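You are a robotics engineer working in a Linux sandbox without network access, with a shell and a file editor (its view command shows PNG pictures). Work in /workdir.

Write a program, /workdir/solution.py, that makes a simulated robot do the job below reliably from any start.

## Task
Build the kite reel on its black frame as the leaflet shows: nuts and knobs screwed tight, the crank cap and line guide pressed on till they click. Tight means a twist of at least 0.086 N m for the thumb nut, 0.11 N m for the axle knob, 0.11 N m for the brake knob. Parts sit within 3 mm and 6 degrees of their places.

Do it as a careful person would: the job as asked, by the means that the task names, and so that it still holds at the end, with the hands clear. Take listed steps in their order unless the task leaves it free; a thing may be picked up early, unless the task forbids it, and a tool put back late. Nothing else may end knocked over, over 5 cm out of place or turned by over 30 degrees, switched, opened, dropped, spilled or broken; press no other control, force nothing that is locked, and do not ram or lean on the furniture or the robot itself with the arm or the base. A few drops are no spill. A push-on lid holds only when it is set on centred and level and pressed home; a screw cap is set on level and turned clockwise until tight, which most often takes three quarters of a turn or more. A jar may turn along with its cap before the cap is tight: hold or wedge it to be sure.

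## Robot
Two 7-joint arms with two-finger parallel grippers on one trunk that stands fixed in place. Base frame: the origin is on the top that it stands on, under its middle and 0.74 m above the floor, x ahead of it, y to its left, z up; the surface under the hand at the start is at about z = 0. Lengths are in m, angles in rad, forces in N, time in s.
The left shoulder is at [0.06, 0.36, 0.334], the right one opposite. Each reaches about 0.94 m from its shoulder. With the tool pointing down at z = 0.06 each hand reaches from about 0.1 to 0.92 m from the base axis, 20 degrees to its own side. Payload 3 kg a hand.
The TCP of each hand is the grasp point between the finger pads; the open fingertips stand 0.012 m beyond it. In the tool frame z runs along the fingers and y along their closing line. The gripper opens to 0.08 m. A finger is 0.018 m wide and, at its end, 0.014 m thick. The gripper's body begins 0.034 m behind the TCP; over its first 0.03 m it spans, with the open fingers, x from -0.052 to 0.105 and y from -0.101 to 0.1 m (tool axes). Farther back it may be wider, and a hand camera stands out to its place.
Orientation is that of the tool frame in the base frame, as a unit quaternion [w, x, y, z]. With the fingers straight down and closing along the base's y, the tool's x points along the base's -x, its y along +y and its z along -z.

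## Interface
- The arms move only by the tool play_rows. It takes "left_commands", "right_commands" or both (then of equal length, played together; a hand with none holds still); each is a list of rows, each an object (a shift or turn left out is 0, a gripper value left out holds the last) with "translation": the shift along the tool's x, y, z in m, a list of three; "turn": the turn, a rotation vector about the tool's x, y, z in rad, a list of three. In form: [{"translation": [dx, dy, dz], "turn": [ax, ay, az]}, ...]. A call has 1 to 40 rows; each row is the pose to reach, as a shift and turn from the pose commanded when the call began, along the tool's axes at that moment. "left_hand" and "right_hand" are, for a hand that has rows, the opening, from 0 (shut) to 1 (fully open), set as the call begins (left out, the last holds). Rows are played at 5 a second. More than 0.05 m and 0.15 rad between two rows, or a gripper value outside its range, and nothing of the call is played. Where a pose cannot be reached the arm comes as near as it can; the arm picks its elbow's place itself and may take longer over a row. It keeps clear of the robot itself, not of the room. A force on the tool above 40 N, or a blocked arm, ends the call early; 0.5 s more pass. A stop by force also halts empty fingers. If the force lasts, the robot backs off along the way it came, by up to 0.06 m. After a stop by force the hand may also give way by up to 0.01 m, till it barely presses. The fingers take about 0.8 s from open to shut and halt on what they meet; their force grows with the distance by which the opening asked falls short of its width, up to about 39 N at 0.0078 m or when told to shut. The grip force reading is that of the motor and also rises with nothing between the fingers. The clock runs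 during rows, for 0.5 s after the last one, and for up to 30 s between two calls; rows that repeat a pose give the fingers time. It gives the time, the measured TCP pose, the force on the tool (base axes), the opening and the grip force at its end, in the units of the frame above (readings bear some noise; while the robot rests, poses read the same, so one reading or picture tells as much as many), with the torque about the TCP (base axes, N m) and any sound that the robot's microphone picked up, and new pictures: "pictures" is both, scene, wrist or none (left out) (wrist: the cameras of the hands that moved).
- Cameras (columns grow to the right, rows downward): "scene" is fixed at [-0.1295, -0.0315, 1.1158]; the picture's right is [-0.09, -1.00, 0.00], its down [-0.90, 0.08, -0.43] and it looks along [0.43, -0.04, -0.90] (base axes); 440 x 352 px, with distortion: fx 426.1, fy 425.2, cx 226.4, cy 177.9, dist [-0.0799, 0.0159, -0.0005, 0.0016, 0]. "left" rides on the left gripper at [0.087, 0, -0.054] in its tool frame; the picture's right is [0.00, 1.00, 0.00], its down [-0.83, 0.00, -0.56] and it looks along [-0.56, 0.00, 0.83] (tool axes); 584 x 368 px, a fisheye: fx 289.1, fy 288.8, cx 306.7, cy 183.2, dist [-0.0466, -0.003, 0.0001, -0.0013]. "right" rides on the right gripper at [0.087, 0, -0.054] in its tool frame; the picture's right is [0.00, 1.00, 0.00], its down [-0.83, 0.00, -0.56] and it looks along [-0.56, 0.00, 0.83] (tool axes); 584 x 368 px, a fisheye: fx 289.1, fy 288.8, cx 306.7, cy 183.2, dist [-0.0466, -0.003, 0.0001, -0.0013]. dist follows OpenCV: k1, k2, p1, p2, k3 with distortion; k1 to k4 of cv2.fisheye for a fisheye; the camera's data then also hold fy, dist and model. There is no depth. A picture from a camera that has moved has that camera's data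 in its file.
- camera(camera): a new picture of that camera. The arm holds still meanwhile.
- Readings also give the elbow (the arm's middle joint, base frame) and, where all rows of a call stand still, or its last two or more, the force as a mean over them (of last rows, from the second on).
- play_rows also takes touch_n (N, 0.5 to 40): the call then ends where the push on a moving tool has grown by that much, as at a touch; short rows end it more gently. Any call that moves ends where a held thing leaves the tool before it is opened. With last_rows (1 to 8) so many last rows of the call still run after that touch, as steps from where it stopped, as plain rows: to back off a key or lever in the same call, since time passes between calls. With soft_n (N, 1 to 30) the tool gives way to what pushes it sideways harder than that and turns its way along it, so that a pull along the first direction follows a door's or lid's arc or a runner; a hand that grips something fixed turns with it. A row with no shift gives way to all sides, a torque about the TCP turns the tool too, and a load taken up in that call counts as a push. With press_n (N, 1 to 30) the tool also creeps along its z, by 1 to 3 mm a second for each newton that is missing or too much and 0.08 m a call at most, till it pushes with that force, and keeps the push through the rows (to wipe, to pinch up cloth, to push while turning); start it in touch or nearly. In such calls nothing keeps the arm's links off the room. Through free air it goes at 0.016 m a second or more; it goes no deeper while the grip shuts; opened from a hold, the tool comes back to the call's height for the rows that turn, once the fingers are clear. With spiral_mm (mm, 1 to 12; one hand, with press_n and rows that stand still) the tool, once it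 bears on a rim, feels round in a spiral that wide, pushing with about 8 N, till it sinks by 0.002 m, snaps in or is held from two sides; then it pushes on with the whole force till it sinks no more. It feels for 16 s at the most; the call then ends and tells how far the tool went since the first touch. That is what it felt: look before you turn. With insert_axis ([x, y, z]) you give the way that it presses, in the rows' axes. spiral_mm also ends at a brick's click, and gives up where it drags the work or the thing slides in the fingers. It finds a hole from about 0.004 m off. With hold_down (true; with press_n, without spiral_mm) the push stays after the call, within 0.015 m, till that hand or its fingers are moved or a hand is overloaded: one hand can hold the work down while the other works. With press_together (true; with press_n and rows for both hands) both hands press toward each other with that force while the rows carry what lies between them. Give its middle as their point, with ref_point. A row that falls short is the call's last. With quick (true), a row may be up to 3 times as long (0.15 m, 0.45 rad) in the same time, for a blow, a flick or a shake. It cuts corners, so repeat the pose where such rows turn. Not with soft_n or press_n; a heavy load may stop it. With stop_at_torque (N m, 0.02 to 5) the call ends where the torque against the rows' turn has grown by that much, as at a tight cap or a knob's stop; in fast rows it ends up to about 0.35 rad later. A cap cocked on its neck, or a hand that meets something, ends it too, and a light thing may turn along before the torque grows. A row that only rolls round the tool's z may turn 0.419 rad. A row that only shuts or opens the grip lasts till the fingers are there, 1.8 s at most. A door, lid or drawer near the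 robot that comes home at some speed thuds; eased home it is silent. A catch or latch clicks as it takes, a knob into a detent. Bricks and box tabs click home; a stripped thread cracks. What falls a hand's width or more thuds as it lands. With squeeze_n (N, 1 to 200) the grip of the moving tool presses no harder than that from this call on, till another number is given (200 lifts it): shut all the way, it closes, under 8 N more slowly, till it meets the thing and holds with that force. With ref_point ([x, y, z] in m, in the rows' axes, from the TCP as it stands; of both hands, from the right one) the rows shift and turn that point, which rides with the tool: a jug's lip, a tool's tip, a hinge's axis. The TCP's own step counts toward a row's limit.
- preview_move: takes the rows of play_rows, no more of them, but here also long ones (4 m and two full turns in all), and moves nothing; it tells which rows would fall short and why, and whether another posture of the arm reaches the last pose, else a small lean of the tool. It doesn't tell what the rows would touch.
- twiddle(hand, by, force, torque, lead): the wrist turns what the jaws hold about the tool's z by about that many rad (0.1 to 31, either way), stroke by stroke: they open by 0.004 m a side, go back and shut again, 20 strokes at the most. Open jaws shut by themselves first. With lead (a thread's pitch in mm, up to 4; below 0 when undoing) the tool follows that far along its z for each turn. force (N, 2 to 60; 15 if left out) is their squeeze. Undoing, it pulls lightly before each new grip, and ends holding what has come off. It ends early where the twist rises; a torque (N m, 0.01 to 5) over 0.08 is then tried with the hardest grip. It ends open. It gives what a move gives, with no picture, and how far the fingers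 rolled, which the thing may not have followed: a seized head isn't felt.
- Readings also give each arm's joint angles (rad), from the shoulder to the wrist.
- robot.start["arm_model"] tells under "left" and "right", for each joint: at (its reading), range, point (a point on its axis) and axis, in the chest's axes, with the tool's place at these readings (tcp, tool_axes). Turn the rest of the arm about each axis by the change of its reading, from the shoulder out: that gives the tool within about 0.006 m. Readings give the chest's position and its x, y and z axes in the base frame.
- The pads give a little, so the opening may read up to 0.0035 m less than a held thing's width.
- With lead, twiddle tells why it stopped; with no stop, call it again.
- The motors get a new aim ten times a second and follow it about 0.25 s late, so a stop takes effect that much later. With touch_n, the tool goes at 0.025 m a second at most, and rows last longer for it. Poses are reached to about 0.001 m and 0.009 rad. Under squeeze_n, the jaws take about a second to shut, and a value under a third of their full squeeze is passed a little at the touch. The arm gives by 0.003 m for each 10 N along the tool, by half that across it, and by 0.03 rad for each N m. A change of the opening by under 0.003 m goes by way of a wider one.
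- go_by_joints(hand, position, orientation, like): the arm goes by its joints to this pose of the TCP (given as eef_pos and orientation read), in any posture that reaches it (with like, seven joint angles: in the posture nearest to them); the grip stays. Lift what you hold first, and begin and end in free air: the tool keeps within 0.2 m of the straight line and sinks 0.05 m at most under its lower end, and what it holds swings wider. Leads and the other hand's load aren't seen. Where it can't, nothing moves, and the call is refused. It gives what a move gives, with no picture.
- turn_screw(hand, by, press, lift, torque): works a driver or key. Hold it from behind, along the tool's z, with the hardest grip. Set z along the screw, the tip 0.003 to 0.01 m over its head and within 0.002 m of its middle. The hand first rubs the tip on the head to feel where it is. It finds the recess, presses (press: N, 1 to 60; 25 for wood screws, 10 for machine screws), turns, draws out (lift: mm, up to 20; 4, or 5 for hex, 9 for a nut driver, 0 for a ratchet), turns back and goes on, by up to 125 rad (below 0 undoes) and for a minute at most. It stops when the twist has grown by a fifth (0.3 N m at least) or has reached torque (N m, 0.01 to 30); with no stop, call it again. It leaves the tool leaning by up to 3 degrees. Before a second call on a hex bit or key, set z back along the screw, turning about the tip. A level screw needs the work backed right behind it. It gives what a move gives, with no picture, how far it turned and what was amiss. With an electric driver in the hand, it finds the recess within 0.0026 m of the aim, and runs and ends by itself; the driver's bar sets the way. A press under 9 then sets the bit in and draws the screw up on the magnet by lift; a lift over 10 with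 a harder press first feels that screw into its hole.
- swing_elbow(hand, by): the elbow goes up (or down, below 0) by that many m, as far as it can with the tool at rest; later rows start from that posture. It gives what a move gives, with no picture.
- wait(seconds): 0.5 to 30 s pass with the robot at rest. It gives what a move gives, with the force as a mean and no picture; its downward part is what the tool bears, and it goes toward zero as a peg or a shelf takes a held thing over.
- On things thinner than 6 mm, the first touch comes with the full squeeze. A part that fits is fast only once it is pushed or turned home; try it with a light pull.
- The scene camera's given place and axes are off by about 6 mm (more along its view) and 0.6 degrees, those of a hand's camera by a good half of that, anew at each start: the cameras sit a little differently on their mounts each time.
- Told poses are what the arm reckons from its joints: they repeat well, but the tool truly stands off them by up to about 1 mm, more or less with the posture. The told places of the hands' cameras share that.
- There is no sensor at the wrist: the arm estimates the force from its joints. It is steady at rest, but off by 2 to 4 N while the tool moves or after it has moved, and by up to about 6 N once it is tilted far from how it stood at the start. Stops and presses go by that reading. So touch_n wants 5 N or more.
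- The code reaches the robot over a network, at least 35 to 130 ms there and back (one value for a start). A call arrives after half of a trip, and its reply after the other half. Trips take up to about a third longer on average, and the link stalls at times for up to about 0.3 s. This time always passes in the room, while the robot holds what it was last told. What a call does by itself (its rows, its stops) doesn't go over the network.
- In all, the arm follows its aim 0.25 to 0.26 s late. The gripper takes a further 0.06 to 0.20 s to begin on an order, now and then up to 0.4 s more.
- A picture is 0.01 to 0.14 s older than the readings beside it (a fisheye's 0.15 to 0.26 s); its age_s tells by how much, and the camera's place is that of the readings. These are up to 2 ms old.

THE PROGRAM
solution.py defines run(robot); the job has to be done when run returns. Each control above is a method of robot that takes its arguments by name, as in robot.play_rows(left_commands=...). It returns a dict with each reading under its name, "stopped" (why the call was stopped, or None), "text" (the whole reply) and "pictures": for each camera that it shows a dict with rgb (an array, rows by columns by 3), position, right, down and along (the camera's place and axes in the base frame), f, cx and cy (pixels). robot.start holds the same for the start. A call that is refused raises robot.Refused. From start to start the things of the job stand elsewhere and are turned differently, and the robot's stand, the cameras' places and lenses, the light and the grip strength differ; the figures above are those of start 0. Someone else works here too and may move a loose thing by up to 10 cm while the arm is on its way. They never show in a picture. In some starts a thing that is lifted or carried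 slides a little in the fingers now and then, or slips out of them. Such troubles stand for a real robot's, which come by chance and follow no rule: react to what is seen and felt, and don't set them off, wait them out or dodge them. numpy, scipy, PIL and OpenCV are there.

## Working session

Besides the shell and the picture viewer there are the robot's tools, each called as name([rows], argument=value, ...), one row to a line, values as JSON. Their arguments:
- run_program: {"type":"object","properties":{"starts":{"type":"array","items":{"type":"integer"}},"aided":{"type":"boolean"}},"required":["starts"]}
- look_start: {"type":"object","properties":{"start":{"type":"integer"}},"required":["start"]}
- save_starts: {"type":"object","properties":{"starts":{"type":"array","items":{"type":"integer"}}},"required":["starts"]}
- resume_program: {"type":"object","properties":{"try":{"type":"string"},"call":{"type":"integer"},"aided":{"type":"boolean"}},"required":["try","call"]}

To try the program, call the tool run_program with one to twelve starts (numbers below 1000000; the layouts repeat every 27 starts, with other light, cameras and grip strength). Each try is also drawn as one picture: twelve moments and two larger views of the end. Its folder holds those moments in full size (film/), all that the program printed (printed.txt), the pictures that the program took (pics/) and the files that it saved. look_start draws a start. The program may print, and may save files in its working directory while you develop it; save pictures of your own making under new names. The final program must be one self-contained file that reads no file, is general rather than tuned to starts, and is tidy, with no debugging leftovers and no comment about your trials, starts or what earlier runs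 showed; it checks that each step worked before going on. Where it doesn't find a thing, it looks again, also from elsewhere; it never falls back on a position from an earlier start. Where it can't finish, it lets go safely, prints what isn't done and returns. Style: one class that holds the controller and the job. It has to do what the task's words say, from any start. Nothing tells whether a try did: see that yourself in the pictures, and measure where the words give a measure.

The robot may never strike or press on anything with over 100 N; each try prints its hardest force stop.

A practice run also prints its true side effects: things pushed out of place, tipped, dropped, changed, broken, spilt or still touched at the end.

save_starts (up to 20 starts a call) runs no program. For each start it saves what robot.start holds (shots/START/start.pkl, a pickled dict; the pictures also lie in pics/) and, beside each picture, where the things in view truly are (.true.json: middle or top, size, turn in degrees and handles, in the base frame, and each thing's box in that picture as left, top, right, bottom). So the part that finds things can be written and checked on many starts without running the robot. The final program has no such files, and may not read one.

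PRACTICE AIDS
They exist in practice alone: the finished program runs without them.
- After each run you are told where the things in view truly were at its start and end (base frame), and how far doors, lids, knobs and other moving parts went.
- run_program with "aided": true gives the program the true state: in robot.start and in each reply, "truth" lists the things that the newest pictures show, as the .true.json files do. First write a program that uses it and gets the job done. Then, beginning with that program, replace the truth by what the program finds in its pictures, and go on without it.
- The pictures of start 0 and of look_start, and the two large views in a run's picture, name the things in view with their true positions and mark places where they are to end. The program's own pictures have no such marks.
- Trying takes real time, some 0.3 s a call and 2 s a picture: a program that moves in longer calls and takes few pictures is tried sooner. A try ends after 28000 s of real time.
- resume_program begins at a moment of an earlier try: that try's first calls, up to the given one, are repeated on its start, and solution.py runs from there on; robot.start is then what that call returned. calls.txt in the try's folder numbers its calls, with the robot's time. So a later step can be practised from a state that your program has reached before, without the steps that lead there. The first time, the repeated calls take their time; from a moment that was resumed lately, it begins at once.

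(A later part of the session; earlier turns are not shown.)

```bash
cd /workdir && cat src/x_skills.py
```

```text
    # ---------------------------------------------------------------- measuring from close by

    def two_views(self, hand, position, axes, opening, without=None):
        """From above this pose, looks steeply down at what lies under it, and then from the pose."""
        points = self.obstacles(without=without)
        room, forward = cKDTree(points), heading(tool_yaw(axes))
        for ahead, up in ((0.05, 0.025), (0.05, 0.06), (0.03, 0.08), (0.0, 0.08)):
            outlook = position + ahead * forward + up * UP
            if (self.hand_gap(outlook - 0.02 * UP, axes, opening, points) > 0.006
                    and self.posture(hand, outlook, axes, room)):
                break
        self.reach(hand, position + up * UP, axes)
        self.move(hand, outlook, axes)
        views = [self.look(hand)]
        self.reach(hand, position + up * UP, axes)
        self.reach(hand, position, axes)
        return views + [self.look(hand)]

    def reach(self, hand, position, axes=None, **options):
        if not self.move(hand, position, axes, **options):
            raise RuntimeError(f"the {hand} hand was stopped on its way")

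    def approach(self, hand, position, axes, above, roll_room=0.15):
        self.goal = hand, position, axes
        if not self.travel(hand, position, axes, above, roll_room):
            raise RuntimeError(f"the {hand} arm finds no way to its goal")

    def cover(self, pose, without=None):
        """The solids of the parts that are on the reel, in the frame of this pose."""
        solids = [np.zeros((0, 6))]
        for part in self.fitted():
            if part is not without and part.step.post not in ("socket", "brake post"):
                own = SHAPES[part.kind]
                places = part.pose[:3] + own[:, :3] * [1, 1, 0] @ rot(2, part.pose[3]).T
                places = (places - pose[:3]) @ rot(2, pose[3])
                solids.append(np.c_[places[:, :2], own[:, 2:4], own[:, 4:] + places[:, 2:]])
        return np.vstack(solids)

    def measure_post(self, views, step):
        """The pose of the step's post in these views; its height is the arm's error there."""
        solids = POSTS[step.post][2].copy()
        solids[:, 4] = np.maximum(solids[:, 4], step.seat * (step.post != "socket"))
        if step.kind == "crank cap":
            solids[:, 4] = 0.098
        solids = solids[solids[:, 5] >= solids[:, 4]]
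        pose = self.seat(step) * [1, 1, 0, 1, 0, 0]
        turn, cover = 0.1 * (step.post == "studs"), [self.cover(pose)]
        poses = pose_grid(pose, 0.004 if turn else 0.006, 0.001, turn, 0.02)
        pose = self.best_pose(views[0], np.vstack([solids, *cover]), poses)[0]
        nearby = pose_grid(pose, 0.002, 0.0005)
        starts = [pose] + [self.best_pose(view, solids, nearby, cover)[0] for view in views]
        pose, worth = max((self.fit(views, solids, start, [0.003, 0.003, 0.001, turn, 0, 0], cover)
                           for start in starts), key=lambda found: found[1])
        if worth < 0.3:
            raise RuntimeError(f"the {step.post} is not where it should be")
        if turn:
            self.turned_reel(pose[3])
        return pose

    def turned_reel(self, yaw):
        """Notes the reel's heading, and with it where the parts on it stand."""
        self.reel_yaw = yaw
        for part in self.fitted():
            part.pose[[0, 1, 3]] = self.seat(part.step)[[0, 1, 3]]

    def measure_reel(self):
        """Finds the axle and the reel's heading from above; gives the view."""
        position, axes = self.frame[:3] + [0.03, 0, 0.16], tool_axes(0.0)
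        hand = self.handiest(position, axes)
        self.approach(hand, position, axes, 0.0)
        view, pose = self.look(hand), make_pose(self.frame[:3] * [1, 1, 0], self.reel_yaw)
        solids = np.vstack([SHAPES["axle"], self.cover(pose)])
        radii = np.hypot(solids[:, 0], solids[:, 1])
        half = np.pi if radii.max() > STUD_RADIUS + 0.01 else np.pi / 3
        pose = max((self.best_pose(view, solids[radii > 0.01],
                                   pose_grid(pose + [0, 0, 0, turn, 0, 0], 0.002, 0.001, 0.03, 0.015),
                                   [solids[radii < 0.01]])
                    for turn in np.arange(-half, half, 0.075)), key=lambda found: found[1])[0]
        pose, worth = self.fit([view], solids, pose, [0.002, 0.002, 0.0005, 0.05, 0, 0])
        if worth < 0.3:
            raise RuntimeError("the reel does not look as it should")
        self.frame[:2] = pose[:2]
        self.turned_reel(pose[3])
        return view

    def seen_in_hand(self, view):
        """Where this view shows the held part, in the tool's frame."""
        held = view.held
        pose = np.r_[view.tcp + view.tool @ held.offset,
                     Rotation.from_matrix(view.tool @ held.axes).as_euler("ZXY")]
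        solids = SHAPES[held.part.kind]
        poses = pose_grid(pose, 0.004, 0.001)
        pose = self.best_pose(view, solids, poses, past_load=False)[0]
        pose = self.fit([view], solids, pose, [0.003, 0.003, 0, 0, 0, 0], past_load=False)[0]
        return (pose[:3] - view.tcp) @ view.tool

    def check_grip(self, hand):
        """Looks whether the held part still sits in the fingers as it was gripped."""
        held = self.held[hand]
        slide = np.linalg.norm(self.seen_in_hand(self.look(hand)) - held.seen)
        if slide > (0.0022 if held.part.kind in LARGE else 0.0032):
            raise RuntimeError(f"the {held.part.kind} slid in the fingers")

    # ---------------------------------------------------------------- picking up and setting down

    def outlooks(self, spot):
        """Views of this spot from close by, each from another side."""
        for hand in sorted(SIDE, key=lambda hand: -SIDE[hand] * spot[1]):
            for yaw in np.array([0, 2, -2, 1, -1, 3]) * np.pi / 3:
                axes, points = tool_axes(yaw), self.obstacles()
                places = (spot + height * UP - back * heading(yaw) for back, height in OUTLOOKS)
                if any(self.hand_gap(place, axes, FULL_OPENING, points) > 0.015
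                       and self.travel(hand, place, axes) for place in places):
                    self.set_opening(hand, FULL_OPENING)
                    view = self.look(hand)
                    self.update_parts(view)
                    yield view

    def examine(self, part):
        """Looks at a part that may have fallen from three sides, to tell what it is and how it rests."""
        alike = next((kinds for kinds in (BLACK_KINDS, RINGS) if part.kind in kinds), [part.kind])
        kinds, middle, floor = self.at_large(alike), middle_of(part), floor_of(part)
        self.dropped.update(kinds)
        views = (view for view in self.outlooks(np.r_[middle[:2], floor]) if not any(
            self.covers(view, middle[None] + 0.005 * UP, item)[0] for item in self.fixtures + self.fitted()))
        views = list(islice(views, 3))
        for found in self.loose():
            if distance(middle_of(found), middle) < 0.02 and found.trust < np.inf and found.kind in alike:
                worth = 0.0
                if views and kinds:
                    spot = np.r_[middle_of(found)[:2], floor]
                    found.kind, found.pose, worth = self.resting_in(views, kinds, spot)
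                    found.trust, found.view = np.inf, views[0]
                    if found.kind in LARGE:
                        self.find_yaw(views[0], found)
                if worth < 0.25:
                    self.forget(found)

    def find_again(self, part, plan, above):
        """Looks at a loose part from above its grip; gives it and its pose as this arm measures it."""
        kind, position = part.kind, part.pose[:3] + plan.reach
        self.set_opening(plan.hand, plan.opening)
        self.approach(plan.hand, position, plan.axes, above + 0.06)
        views = self.two_views(plan.hand, position + above * UP, plan.axes, plan.opening)
        for view in views:
            self.update_parts(view)
        found = next((other for other in self.loose(kind) if distance(other.pose, part.pose) < 0.012), None)
        if not found or toppled(found.pose) != toppled(part.pose):
            if kind in TALL:
                self.dropped.add(kind)
            raise RuntimeError(f"the {kind} is no longer where it was")
        pose = np.r_[found.pose[:3], part.pose[3:]]
        if kind in SYMMETRY:
            pose[3] += wrap(found.pose[3] - pose[3], SYMMETRY[kind])
        turn = 0.1 * (kind in SYMMETRY or abs(pose_axes(pose)[2, 2]) < 0.7)
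        pose = self.best_pose(views[0], SHAPES[kind], pose_grid(pose, 0.004, 0.001, 2 * turn, 0.04))[0]
        pose, worth = self.fit(views, SHAPES[kind], pose, [0.003, 0.003, 0.001, turn, 0, 0])
        if worth < (0.45 if found.trust < np.inf else 0.2):
            found.trust = 0.0
            self.dropped.add(kind)
            raise RuntimeError(f"the {kind} does not look as it should")
        found.pose[[0, 1, 3]] = pose[[0, 1, 3]]
        return found, pose

    def pick(self, part, plan):
        """Finds the part again from close by, grips it as planned and lifts it."""
        hand, kind, planned = plan.hand, part.kind, part.pose[3]
        top = (TOPS[kind] @ pose_axes(part.pose).T)[:, 2].max()
        above = max(top + 0.03 - plan.reach[2], 0.025)
        part, pose = self.find_again(part, plan, above)
        turn = rot(2, pose[3] - planned)
        axes, position = turn @ plan.axes, pose[:3] + turn @ plan.reach
        if (gap := base_gap(position, axes, plan.opening)) < 0.004:
            position -= np.clip(gap - 0.001, -0.004, 0.002) * heading(base_bearing(position))
        if (abs(pose[3] - planned) > 0.3
                or self.hand_gap(position, axes, plan.opening, self.obstacles(without=part)) < 0.0012):
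            raise RuntimeError(f"the {kind} needs another grip")
        self.reach(hand, position + above * UP, axes)
        self.settle(hand, position + above * UP, axes)
        self.shift(hand, -above * UP, step=0.02, touch_n=10)
        part.trust = min(part.trust, 1.0)
        if np.linalg.norm(self.tcp(hand) - position) > 0.003:
            raise RuntimeError(f"the fingers did not get down round the {kind}")
        self.shut(hand, 25 if kind == "line guide" else 200)
        misfit = self.width(hand) - plan.width
        if self.width(hand) < 0.004 or not (fallen(part) or -0.005 < misfit < 0.002):
            raise RuntimeError(f"the fingers did not close on the {kind}")
        offset = (pose[:3] - self.tcp(hand)) @ self.tool(hand)
        offset[1], part.state = plan.offset[1], "held"
        held = self.held[hand] = SimpleNamespace(
            part=part, offset=offset, axes=self.tool(hand).T @ pose_axes(pose), width=self.width(hand),
            yaw=tool_yaw(axes), lean=plan.lean, tipping=plan.tipping)
        if plan.placing is not None:
            held.seen = self.seen_in_hand(self.look(hand))
        self.shift(hand, 0.02 * UP, step=0.005)
        self.shift(hand, (TRAVEL_HEIGHT - self.aim[hand][0][2]) * UP, step=0.02)

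    def foot(self, hand):
        return (self.tcp(hand) + self.tool(hand) @ self.held[hand].offset)[2]

    def lower(self, hand, height, force=6):
        """Lowers the held part to that height or until it touches."""
        self.shift(hand, (height - self.foot(hand)) * UP, step=0.003, rest=2, touch_n=force)

    def let_go(self, hand, pose, state):
        held = self.held[hand]
        self.set_opening(hand, held.width + 0.01)
        held.part.pose, held.part.state, self.held[hand] = pose, state, None

    @staticmethod
    def setting(held):
        """The tool's lean and height for setting the held part down, and how far it may then sink.

        A toppled part is tipped up by a quarter turn, or by as much of it as the table allows.
        """
        wanted = held.lean + held.tipping
        for lean in np.linspace(wanted, held.lean, 40):
            axes = tool_axes(0.0, lean)
            height = part_depth(held.part.kind, axes @ held.axes) - (axes @ held.offset)[2]
            if hand_depth(axes) < height + 0.0025:
                break
        return lean, max(height, hand_depth(axes) + 0.001), 0.004 * (lean == wanted)

    def set_down_ways(self, hand, lean, height):
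        """The tool's poses for setting the held part down where it is easy to take, with the part's own."""
        held, easy = self.held[hand], {}
        kind, tilts = held.part.kind, held.part.pose[4:] * (lean == held.lean)
        step = [step for step in STEPS if step.kind == kind][len(self.fitted(kind)) % COUNT[kind]]
        spots = self.free_spots(kind, hand, self.seat(step))
        yaws = sorted(YAWS[::2], key=lambda yaw: abs(wrap(yaw - tool_yaw(self.tool(hand)))))
        for step, spot, yaw in product((step, None), spots, yaws):
            axes = tool_axes(yaw, lean)
            position = np.r_[(spot - axes @ held.offset)[:2], height]
            pose = resting_pose(kind, spot, np.r_[held.part.pose[3] + yaw - held.yaw, tilts])
            key = bool(step), *spot, yaw * (kind in SYMMETRY or toppled(pose))
            if (easy.get(key, True) and self.has_room(held, position, axes, pose)
                    and self.posture(hand, position, axes, cKDTree(self.obstacles()))):
                easy[key] = key in easy or self.easy_to_grip(kind, pose, step)
                if easy[key]:
                    yield position, axes, pose

    def has_room(self, held, position, axes, pose):
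        points = self.obstacles()
        return (np.linalg.norm(points[:, :2] - pose[:2], axis=1).min() > RADIUS[held.part.kind] + 0.025
                and self.hand_gap(position, axes, held.width + 0.02, points) > 0.01)

    def put_aside(self, hand):
        """Sets the held part down on a free spot of the table."""
        held = self.held[hand]
        part, (lean, height, sink) = held.part, self.setting(held)
        self.rise(hand, TRAVEL_HEIGHT)
        for position, axes, pose in self.set_down_ways(hand, lean, height):
            if not self.travel(hand, position, axes, 0.07):
                continue
            self.update_parts(self.look(hand))
            if self.has_room(held, position, axes, pose) and self.move(hand, position + 0.015 * UP):
                self.move(hand, position - sink * UP, step=0.002, rest=2, touch_n=6)
                if toppled(part.pose):
                    self.dropped.add(part.kind)
                part.trust = 0.0
                self.let_go(hand, pose, "loose")
                self.shift(hand, 0.05 * UP, step=0.01)
                self.update_parts(self.look(hand))
                return
        raise RuntimeError(f"there is no room to set the {part.kind} down")

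    # ---------------------------------------------------------------- fitting a part

    def find_post(self, hand, step, axes, offset):
        """Measures the step's post with the empty hand, held as it will be with the part in it."""
        position = np.r_[self.seat(step)[:2], step.let_go] - axes @ offset
        above = POSTS[step.post][2][:, 5].max() + 0.014 - step.let_go
        self.set_opening(hand, 0.04)
        self.approach(hand, position, axes, above + 0.04, self.roll_room(step))
        return self.measure_post(self.two_views(hand, position + above * UP, axes, 0.04), step)

    def slide_on(self, hand, step, post, axes):
        """Carries the held part to the post and lowers it, feeling for the way in where it catches.

        A nut is lifted for each new try, since rubbing it on its stud would turn the reel away.
        """
        goal, above = post[2] + step.let_go, POSTS[step.post][2][:, 5].max() + 0.005 - step.let_go
        position = np.r_[post[:2], goal] - axes @ self.held[hand].offset
        self.approach(hand, position, axes, above + 0.01, self.roll_room(step))
        self.check_grip(hand)
        is_nut = step.kind == "thumb nut"
        for attempt in range(8 if is_nut else 4):
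            if is_nut or not attempt:
                start = position + above * UP + 0.002 * bool(attempt) * heading(2.4 * attempt)
                self.reach(hand, start, axes)
                self.settle(hand, start, axes)
            else:
                self.shift(hand, np.zeros(3), rest=1, press_n=10, spiral_mm=attempt + 1)
                self.shift(hand, 0.001 * UP)
            self.lower(hand, goal - 0.003)
            if self.foot(hand) < goal + (0.0012 if is_nut else 0.002):
                return
        raise RuntimeError(f"the {step.kind} does not go on the {step.post}")

    def press_home(self, hand, step, post):
        """Presses the held part down, harder each time, until it clicks."""
        for force in (10, 14, 19, 25, 32):
            if not self.clicked:
                self.shift(hand, 0.001 * UP)
                self.lower(hand, post[2] + step.seat - 0.006, force)
        if not self.clicked:
            raise RuntimeError(f"the {step.kind} does not click")

    def roll(self, hand, by, sink=0.0, wait=0, **options):
        """Turns the tool about its own axis, after sinking a little and waiting for some rows."""
        count = 1 + int(abs(by) / 0.4)
        rows = [{"translation": [0.0, 0.0, sink], "turn": [0.0, 0.0, by * share]}
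                for share in np.r_[np.zeros(wait), np.arange(1, count + 1) / count]]
        stopped = self.call("play_rows", **{hand + "_commands": rows}, **options)["stopped"]
        position, axes = self.aim[hand]
        self.after_move(hand, None if stopped else position + sink * axes[:, 2], axes @ rot(2, by))
        if stopped:
            raise RuntimeError(f"the {hand} hand was stopped while turning")

    def go_round(self, hand, place, opening):
        """Lowers the open fingers until their tips are at this place, on either side of what is there."""
        position, axes = place + FINGERTIP * UP, self.aim[hand][1]
        self.set_opening(hand, opening)
        self.reach(hand, np.r_[place[:2], self.aim[hand][0][2]])
        self.reach(hand, position + 0.02 * UP)
        self.settle(hand, position + 0.02 * UP, axes)
        self.shift(hand, -0.02 * UP, step=0.01, touch_n=10)
        if self.tcp(hand)[2] > position[2] + 0.003:
            raise RuntimeError("the fingers met something on their way down")

    def screw_tight(self, part, pose):
        """Turns the part at this pose stroke by stroke, down its thread and until the fingers slip on it.

        The squeeze limits the twist, which is read as the torque that goes when the fingers open.
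        """
        hand, (pitch, wanted, squeeze, stroke) = part.hand, SCREWS[part.kind]
        (width, tips), depth = GRIPS[part.kind], max(0.0, pose[2] - part.step.seat)
        left_to_turn = 2 * np.pi * (depth - 0.0015) / pitch
        part.turned = float(np.clip(THREAD_TURN - left_to_turn, 0.0, part.turned))
        self.go_round(hand, pose[:3] + tips * UP, width + 0.008)
        ahead, twists = 0.0, []
        while len(twists) < 30:
            seated = part.turned > THREAD_TURN + 1
            by = 0.7 if seated else min(stroke, THREAD_TURN + 1.7 - part.turned)
            self.roll(hand, -by / 2 - ahead)
            sink = min(depth, pitch * by / 2 / np.pi)
            self.roll(hand, by, sink, 5, squeeze_n=squeeze, **{hand + "_hand": 0.0})
            gripped, loaded = self.width(hand), self.reading[hand + "_ft_torque"][2]
            self.set_opening(hand, width + 0.008)
            if gripped < width - 0.005:
                break
            part.turned, ahead, depth = part.turned + by, by / 2, depth - sink
            part.fast = part.turned > 2 * np.pi
            if seated:
                twists.append(loaded - self.reading[hand + "_ft_torque"][2])
                if len(twists) >= 5 and np.mean(twists[-6:]) > wanted + 0.01:
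                    self.roll(hand, -ahead)
                    return
                squeeze += 1.0 * (4 < len(twists) < 11)
        raise RuntimeError(f"the {part.kind} does not get tight")

    def seat_bearing(self, hand, step, pose):
        """Feels whether the bearing is down in its hub, and rocks the hub sideways until it is."""
        top = step.seat + HEIGHT["bearing"]
        for sway in (0.001, 0.0015, 0.002, 0.0025, 0.0):
            self.go_round(hand, np.r_[pose[:2], top + 0.012], 0.012)
            self.shift(hand, -0.016 * UP, step=0.003, rest=2, touch_n=8)
            seated = self.tcp(hand)[2] - FINGERTIP < top + 0.0012
            self.shift(hand, 0.015 * UP)
            if seated:
                return
            if sway:
                self.go_round(hand, np.r_[pose[:2], top - 0.0075], 0.042)
                self.shut(hand, 15)
                rows = [{"translation": (sway * heading(k * np.pi / 4)).tolist()} for k in range(24)]
                self.call("play_rows", **{hand + "_commands": rows + [{"translation": [0.0, 0.0, 0.0]}]})
                self.set_opening(hand, 0.042)
                self.shift(hand, 0.025 * UP)
        raise RuntimeError("the bearing does not sink into its hub")

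    def colour_share(self, view, kind, pose):
        """How much of the top of a part at this pose has that part's colour."""
        points = pose[:3] + top_points(SHAPES[kind][:1]) @ pose_axes(pose).T
        return np.mean(view.colours[self.pixels_at(view, points)] == COLOURS[kind])

    def inspect(self, part):
        """Looks at a part on its post from above; gives its pose there, and forgets it if it is gone."""
        hand, step = part.hand, part.step
        axes = tool_axes(part.tool_yaw + self.seat(step)[3])
        position = np.r_[part.pose[:2], step.let_go + GRIPS[part.kind][1] + FINGERTIP]
        self.rise(hand, INSPECTION_HEIGHT)
        self.set_opening(hand, 0.06)
        askew = abs(wrap(tool_yaw(self.tool(hand)) - tool_yaw(axes)))
        if distance(self.tcp(hand), position) > 0.06 or askew > 0.3:
            self.approach(hand, position, axes, INSPECTION_HEIGHT - position[2], self.roll_room(step))
        views = self.two_views(hand, np.r_[position[:2], INSPECTION_HEIGHT], axes, 0.06)
        solids, cover = SHAPES[part.kind], [self.cover(part.pose, part)]
        turns = np.arange(-3, 4) * 0.035 if POSTS[step.post][1] else [0.0]
        poses = [pose_grid(part.pose + self.seat(step, turn) - self.seat(step), 0.003, 0.001)
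                 for turn in turns]
        pose = self.best_pose(views[0], solids, np.vstack(poses), cover)[0]
        pose, worth = self.fit(views, solids, pose, [0.003, 0.003, 0.003, 0, 0, 0], cover)
        coloured = part.kind in LARGE or self.colour_share(views[0], part.kind, pose) > 0.5
        if not (part.fast or worth > 0.42 and coloured):
            self.forget(part)
            self.dropped.add(part.kind)
            raise RuntimeError(f"the {part.kind} is not on its {step.post}")
        return pose

    def turn_reel_home(self):
        """Turns the reel by its crank until the crank points at the robot, as in the leaflet."""
        for _ in range(4):
            self.measure_reel()
            turn = wrap(self.frame[3] + FINAL_YAW - self.reel_yaw)
            if abs(turn) < 0.035:
                return
            grip = self.fitted("crank grip")[0]
            hand, pose = grip.hand, self.inspect(grip)
            self.go_round(hand, pose[:3] + 0.022 * UP, 0.03)
            self.shut(hand, 10)
            for yaw in self.reel_yaw + np.linspace(0, turn, 2 + int(abs(turn) / 0.15))[1:]:
                self.shift(hand, CRANK_RADIUS * (heading(yaw) - heading(self.reel_yaw)), step=0.003)
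                self.turned_reel(yaw)
            self.set_opening(hand, 0.03)
            self.rise(hand, INSPECTION_HEIGHT)
        raise RuntimeError("the crank does not stay where it is turned")
```

```bash
cd /workdir && cat src/m_motion.py src/k_class.py
```

```text
    # ---------------------------------------------------------------- readings and plain moves

    def call(self, control, **arguments):
        self.reading = getattr(self.robot, control)(**arguments)
        self.clicked |= "snap" in self.reading["text"] or "click" in self.reading["text"]
        return self.reading

    def tcp(self, hand):
        return np.array(self.reading[hand + "_eef_pos"])

    def tool(self, hand):
        return Rotation.from_quat(np.roll(self.reading[hand + "_orientation"], -1)).as_matrix()

    def joints(self, hand):
        return np.array(self.reading[hand + "_joint angles"])

    def width(self, hand):
        return self.reading[hand + "_grip_width"]

    def after_move(self, hand, position=None, axes=None):
        """Notes the commanded pose, from which rows count, and makes sure that no load was lost."""
        if position is None or np.linalg.norm(position - self.tcp(hand)) > 0.015:
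            position, axes = self.tcp(hand), self.tool(hand)
        self.aim[hand], held = (position, axes), self.held[hand]
        if held and self.width(hand) < held.width - 0.003:
            self.held[hand] = None
            self.forget(held.part)
            self.dropped.add(held.part.kind)
            raise RuntimeError(f"the {held.part.kind} slipped out of the fingers")

    def move(self, hand, position, axes=None, step=0.04, rest=0, **options):
        """Moves the tool along a straight line; tells whether it went the whole way."""
        start, frame = self.aim[hand]
        axes = frame if axes is None else axes
        shift, turn = (position - start) @ frame, Rotation.from_matrix(frame.T @ axes).as_rotvec()
        count = min(40 - rest, 1 + int(max(np.linalg.norm(shift) / step, np.linalg.norm(turn) / 0.1)))
        rows = [{"translation": (shift * share).tolist(), "turn": (turn * share).tolist()}
                for share in np.minimum(np.arange(1, count + rest + 1) / count, 1)]
        reply = self.call("play_rows", **{hand + "_commands": rows}, **options)
        short = "out of reach" in reply["text"]
        self.after_move(hand, None if reply["stopped"] or short or "press_n" in options else position, axes)
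        return not (reply["stopped"] or short and np.linalg.norm(position - self.tcp(hand)) > 0.003)

    def shift(self, hand, by, **options):
        return self.move(hand, self.aim[hand][0] + by, **options)

    def set_opening(self, hand, opening):
        share = float(np.clip(opening / FULL_OPENING, 0, 1))
        self.shift(hand, np.zeros(3), rest=2, **{hand + "_hand": share})

    def shut(self, hand, squeeze):
        self.shift(hand, np.zeros(3), rest=5, squeeze_n=squeeze, **{hand + "_hand": 0.0})

    def settle(self, hand, position, axes):
        """Nudges the tool until the measured pose is this one; joint friction leaves it short."""
        for _ in range(7):
            miss = position - self.tcp(hand)
            turn = Rotation.from_matrix(axes @ self.tool(hand).T).as_rotvec()
            if np.abs(miss / [1, 1, 2.5]).max() < 0.00026 and np.abs(turn).max() < 0.007:
                return
            self.move(hand, self.aim[hand][0] + 0.6 * miss,
                      Rotation.from_rotvec(0.5 * turn).as_matrix() @ self.aim[hand][1])

    # ---------------------------------------------------------------- planning the way

    def obstacles(self, things=None, without=None):
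        """Points on top of these things, or of everything that stands on the table."""
        return np.vstack([np.array([[9.0, 9.0, -1.0]])] + [
            item.pose[:3] + TOPS[item.kind] @ pose_axes(item.pose).T
            for item in things or self.fixtures + self.parts if item is not without and item.state != "held"])

    @staticmethod
    def hand_gap(position, axes, opening, points):
        """The least distance between the points and the gripper on its way down to this pose."""
        points, gap = points[(np.abs(points[:, :2] - position[:2]) < 0.17).all(1)], 0.025
        x, y, a, b, _, front = hand_solids(opening).T
        for depth in (0, 0.01, 0.02, 0.035, 0.05, 0.07, 0.1) if axes[2, 2] > -0.999 else (0,):
            local = (points - depth * UP - position) @ axes
            local = local[(np.abs(local[:, :2]) < 0.13).all(1) & (local[:, 2] < 0.04)][:, None]
            outside = np.stack([np.abs(local[..., 0] - x) - a, np.abs(local[..., 1] - y) - b,
                                local[..., 2] - front], -1)
            gaps = np.linalg.norm(np.maximum(outside, 0), axis=-1) + np.minimum(outside.max(-1), 0)
            gap = gaps.min(initial=gap)
            if gap < 0:
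                break
        return gap

    @staticmethod
    def robot_gap(hand, joints, other_joints):
        """The arm's least distance from the trunk, the other arm, itself and the arms' bases."""
        balls = arm_balls(hand, joints)[..., :FINGERS, :]
        centres = np.vstack([TRUNK[:, :3], arm_balls(OTHER[hand], other_joints)])
        radii, sizes = RADII[:FINGERS], np.r_[TRUNK[:, 3], RADII + ARM_MARGIN]
        return np.min([
            4 * base_gap(*joint_frames(hand, joints)[6]),
            ball_gap(balls[..., FOREARM:, :], radii[FOREARM:], centres, sizes),
            ball_gap(balls[..., WRIST:, :], radii[WRIST:], balls[..., :FOREARM, :], radii[:FOREARM]),
            ball_gap(balls[..., GRIPPER:, :], radii[GRIPPER:], balls[..., FOREARM:WRIST - 1, :],
                     radii[FOREARM:WRIST - 1])], axis=0)

    def wall_gap(self, balls):
        return self.wall - (balls[..., 0] + RADII).max(-1)

    def posture(self, hand, position, axes, room, roll_room=0.15):
        """The plainest posture above this pose from which the tool can come straight down to it.

        Returns the joint angles and their cost, or None if no posture is clear all the way.
        """
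        rolls = np.arange(*self.limits[6], 0.05)
        joints = np.array([postures(hand, np.r_[position[:2], z], axes, rolls)
                           for z in np.linspace(max(position[2], TRAVEL_HEIGHT), position[2], 4)])
        margins = np.minimum(joints - self.limits[:, 0], self.limits[:, 1] - joints)
        margins = np.nan_to_num(margins - np.r_[JOINT_MARGINS, roll_room], nan=-1.0)
        either_shoulder = margins.reshape(4, -1, 2, 7).max(2).min(0).repeat(2, 0)
        margins = np.minimum(margins[0], either_shoulder)
        usable = (margins > 0).all(1) & (np.ptp(joints[..., 4], axis=0) < 1.5)
        if not usable.any():
            return None
        costs = (np.abs(joints[0][:, [2, 4]]).sum(1) + 4 * np.maximum(0.2 - margins, 0).sum(1))[usable]
        order = np.argsort(costs)
        order = np.r_[order[:8], order[8::4]]
        joints, costs = joints[:, usable][:, order], costs[order]
        balls = arm_balls(hand, joints[-1])
        table_gaps = room.query(balls[:, :GRIPPER])[0] - RADII[:GRIPPER]
        robot_gaps = self.robot_gap(hand, joints, rest_posture(OTHER[hand], position))
        gaps = np.min([robot_gaps.min(0), table_gaps.min(1) - 0.01, self.wall_gap(balls)], axis=0)
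        costs = np.where(gaps > 0.003, costs + 30 * np.maximum(0.03 - gaps, 0), np.inf)
        return (joints[0, costs.argmin()], costs.min()) if np.isfinite(costs.min()) else None

    def way_gap(self, hand, start, end, room):
        """The least clearance of the arm and its load on a straight way in joint space."""
        joints = np.linspace(start, end, 2 + int(np.abs(end - start).max() / 0.07))
        balls = arm_balls(hand, joints)
        gaps = [self.robot_gap(hand, joints, self.joints(OTHER[hand])).min(),
                (room.query(balls)[0] - RADII).min(), (balls[..., 2] - RADII).min() - 0.06,
                self.wall_gap(balls).min()]
        if held := self.held[hand]:
            place, axes = joint_frames(hand, joints)[6]
            rims = edges_of(SHAPES[held.part.kind], UP)[0][::12] @ held.axes.T + held.offset
            rims = place[:, None] + rims @ axes.swapaxes(-1, -2)
            gaps += [room.query(rims)[0].min(),
                     ball_gap(rims, np.zeros(rims.shape[1]), TRUNK[:, :3], TRUNK[:, 3]).min()]
        return min(gaps)

    def clear_way(self, hand, start, goal):
        """The stops of a short and roomy way between two postures, or else of the least narrow one."""
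        room = cKDTree(self.obstacles())
        wanted = min(0.025, *(self.way_gap(hand, end, end, room) - 0.004 for end in (start, goal)))

        def candidates():
            yield np.array([start, goal])
            stations = [found[0] for (x, y), z in product(STATIONS, (0.2, 0.34))
                        if (found := self.posture(hand, np.array([x, y * SIDE[hand], z]),
                                                  tool_axes(0.0), room))]
            detours = [np.array([start, *stops, goal]) for count in (1, 2)
                       for stops in permutations(stations, count)]
            detours.sort(key=lambda way: np.linalg.norm(np.diff(way[:, :6], axis=0), axis=1).sum())
            yield from detours[:60]

        narrow = []
        for way in candidates():
            way[:, 6] = np.linspace(start[6], goal[6], len(way))
            gap = min(self.way_gap(hand, a, b, room) for a, b in zip(way, way[1:]))
            if gap >= wanted:
                return way
            if gap >= wanted - 0.017:
                narrow.append((gap - 0.003 * len(way), way))
        return max(narrow, key=lambda entry: entry[0], default=(0, None))[1]

    def go_to_joints(self, hand, goal):
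        """Goes to a posture on a checked way, in stages short enough for the arm to keep to it."""
        way = self.clear_way(hand, self.joints(hand), goal)
        return way is not None and all(
            self.go_stage(hand, joints) for a, b in zip(way, way[1:])
            for joints in np.linspace(a, b, 2 + int(np.abs(b - a)[:6].max() / 1.2))[1:])

    def go_stage(self, hand, goal):
        """Goes by the joints; where that is refused, the tool is led along the same way by rows."""
        place, axes = joint_frames(hand, goal)[6]
        try:
            reply = self.call("go_by_joints", hand=hand, position=place.tolist(), like=goal.tolist(),
                              orientation=np.roll(Rotation.from_matrix(axes).as_quat(), 1).tolist())
        except self.robot.Refused:
            return all(self.move(hand, *joint_frames(hand, joints)[6])
                       for joints in np.linspace(self.joints(hand), goal, 6)[1:])
        self.after_move(hand, None if reply["stopped"] else place, axes)
        return not reply["stopped"]

    def rise(self, hand, height):
        if self.aim[hand][0][2] < height - 0.002:
            self.shift(hand, UP * (height - self.aim[hand][0][2]))

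    def park(self, hand, rest=PARKED):
        """Takes the arm to its rest at the side, trying again from higher up if it must."""
        if np.abs(self.joints(hand) - rest).max() < 0.2:
            return
        if rest_posture(hand, self.tcp(OTHER[hand])) is not PARKED and hand in self.resting:
            self.park(OTHER[hand])
        for height in (TRAVEL_HEIGHT, 0.26, SURVEY_HEIGHT):
            self.rise(hand, height)
            if self.go_to_joints(hand, rest):
                self.resting.add(hand)
                return
        raise RuntimeError(f"the {hand} arm finds no way to its rest")

    def travel(self, hand, position, axes, above=0.0, roll_room=0.15, limit=np.inf):
        """Takes the tool over the things on the table and down to this pose, or to above it."""
        found = self.posture(hand, position, axes, cKDTree(self.obstacles()), roll_room)
        if not found or found[1] > limit:
            return False
        rest = rest_posture(OTHER[hand], position)
        if rest is not PARKED or OTHER[hand] not in self.resting:
            self.park(OTHER[hand], rest)
        self.rise(hand, TRAVEL_HEIGHT)
        self.resting.discard(hand)
        return (self.go_to_joints(hand, found[0])
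                and (position[2] >= TRAVEL_HEIGHT or self.move(hand, position + above * UP, axes)))



CAMERA_AXES = rot(1, CAMERA_PITCH) @ rot(2, np.pi / 2)
TOPS = {kind: top_points(solids, 0.008 if kind == "leaflet" else 0.004)
        for kind, solids in SHAPES.items()}


class ReelBuilder:
    """The robot's controller and the job of building the reel."""

    def __init__(self, robot):
        self.robot, self.reading = robot, robot.start
        self.limits = np.array(robot.start["arm_model"]["left"]["range"])
        self.aim = {hand: (self.tcp(hand), self.tool(hand)) for hand in SIDE}
        self.mount, self.wood = {hand: np.zeros(6) for hand in SIDE}, {}
        self.held, self.resting = {hand: None for hand in SIDE}, set()
        self.fixtures, self.parts = [thing("unseen", np.zeros(6), "fixed")], []
        self.edge_distance = self.frame = self.reel_yaw = None
        self.wall = LEAST_ROOM_AHEAD
        self.goal, self.setbacks, self.dropped, self.surveys, self.clicked = None, [], set(), 0, False
```

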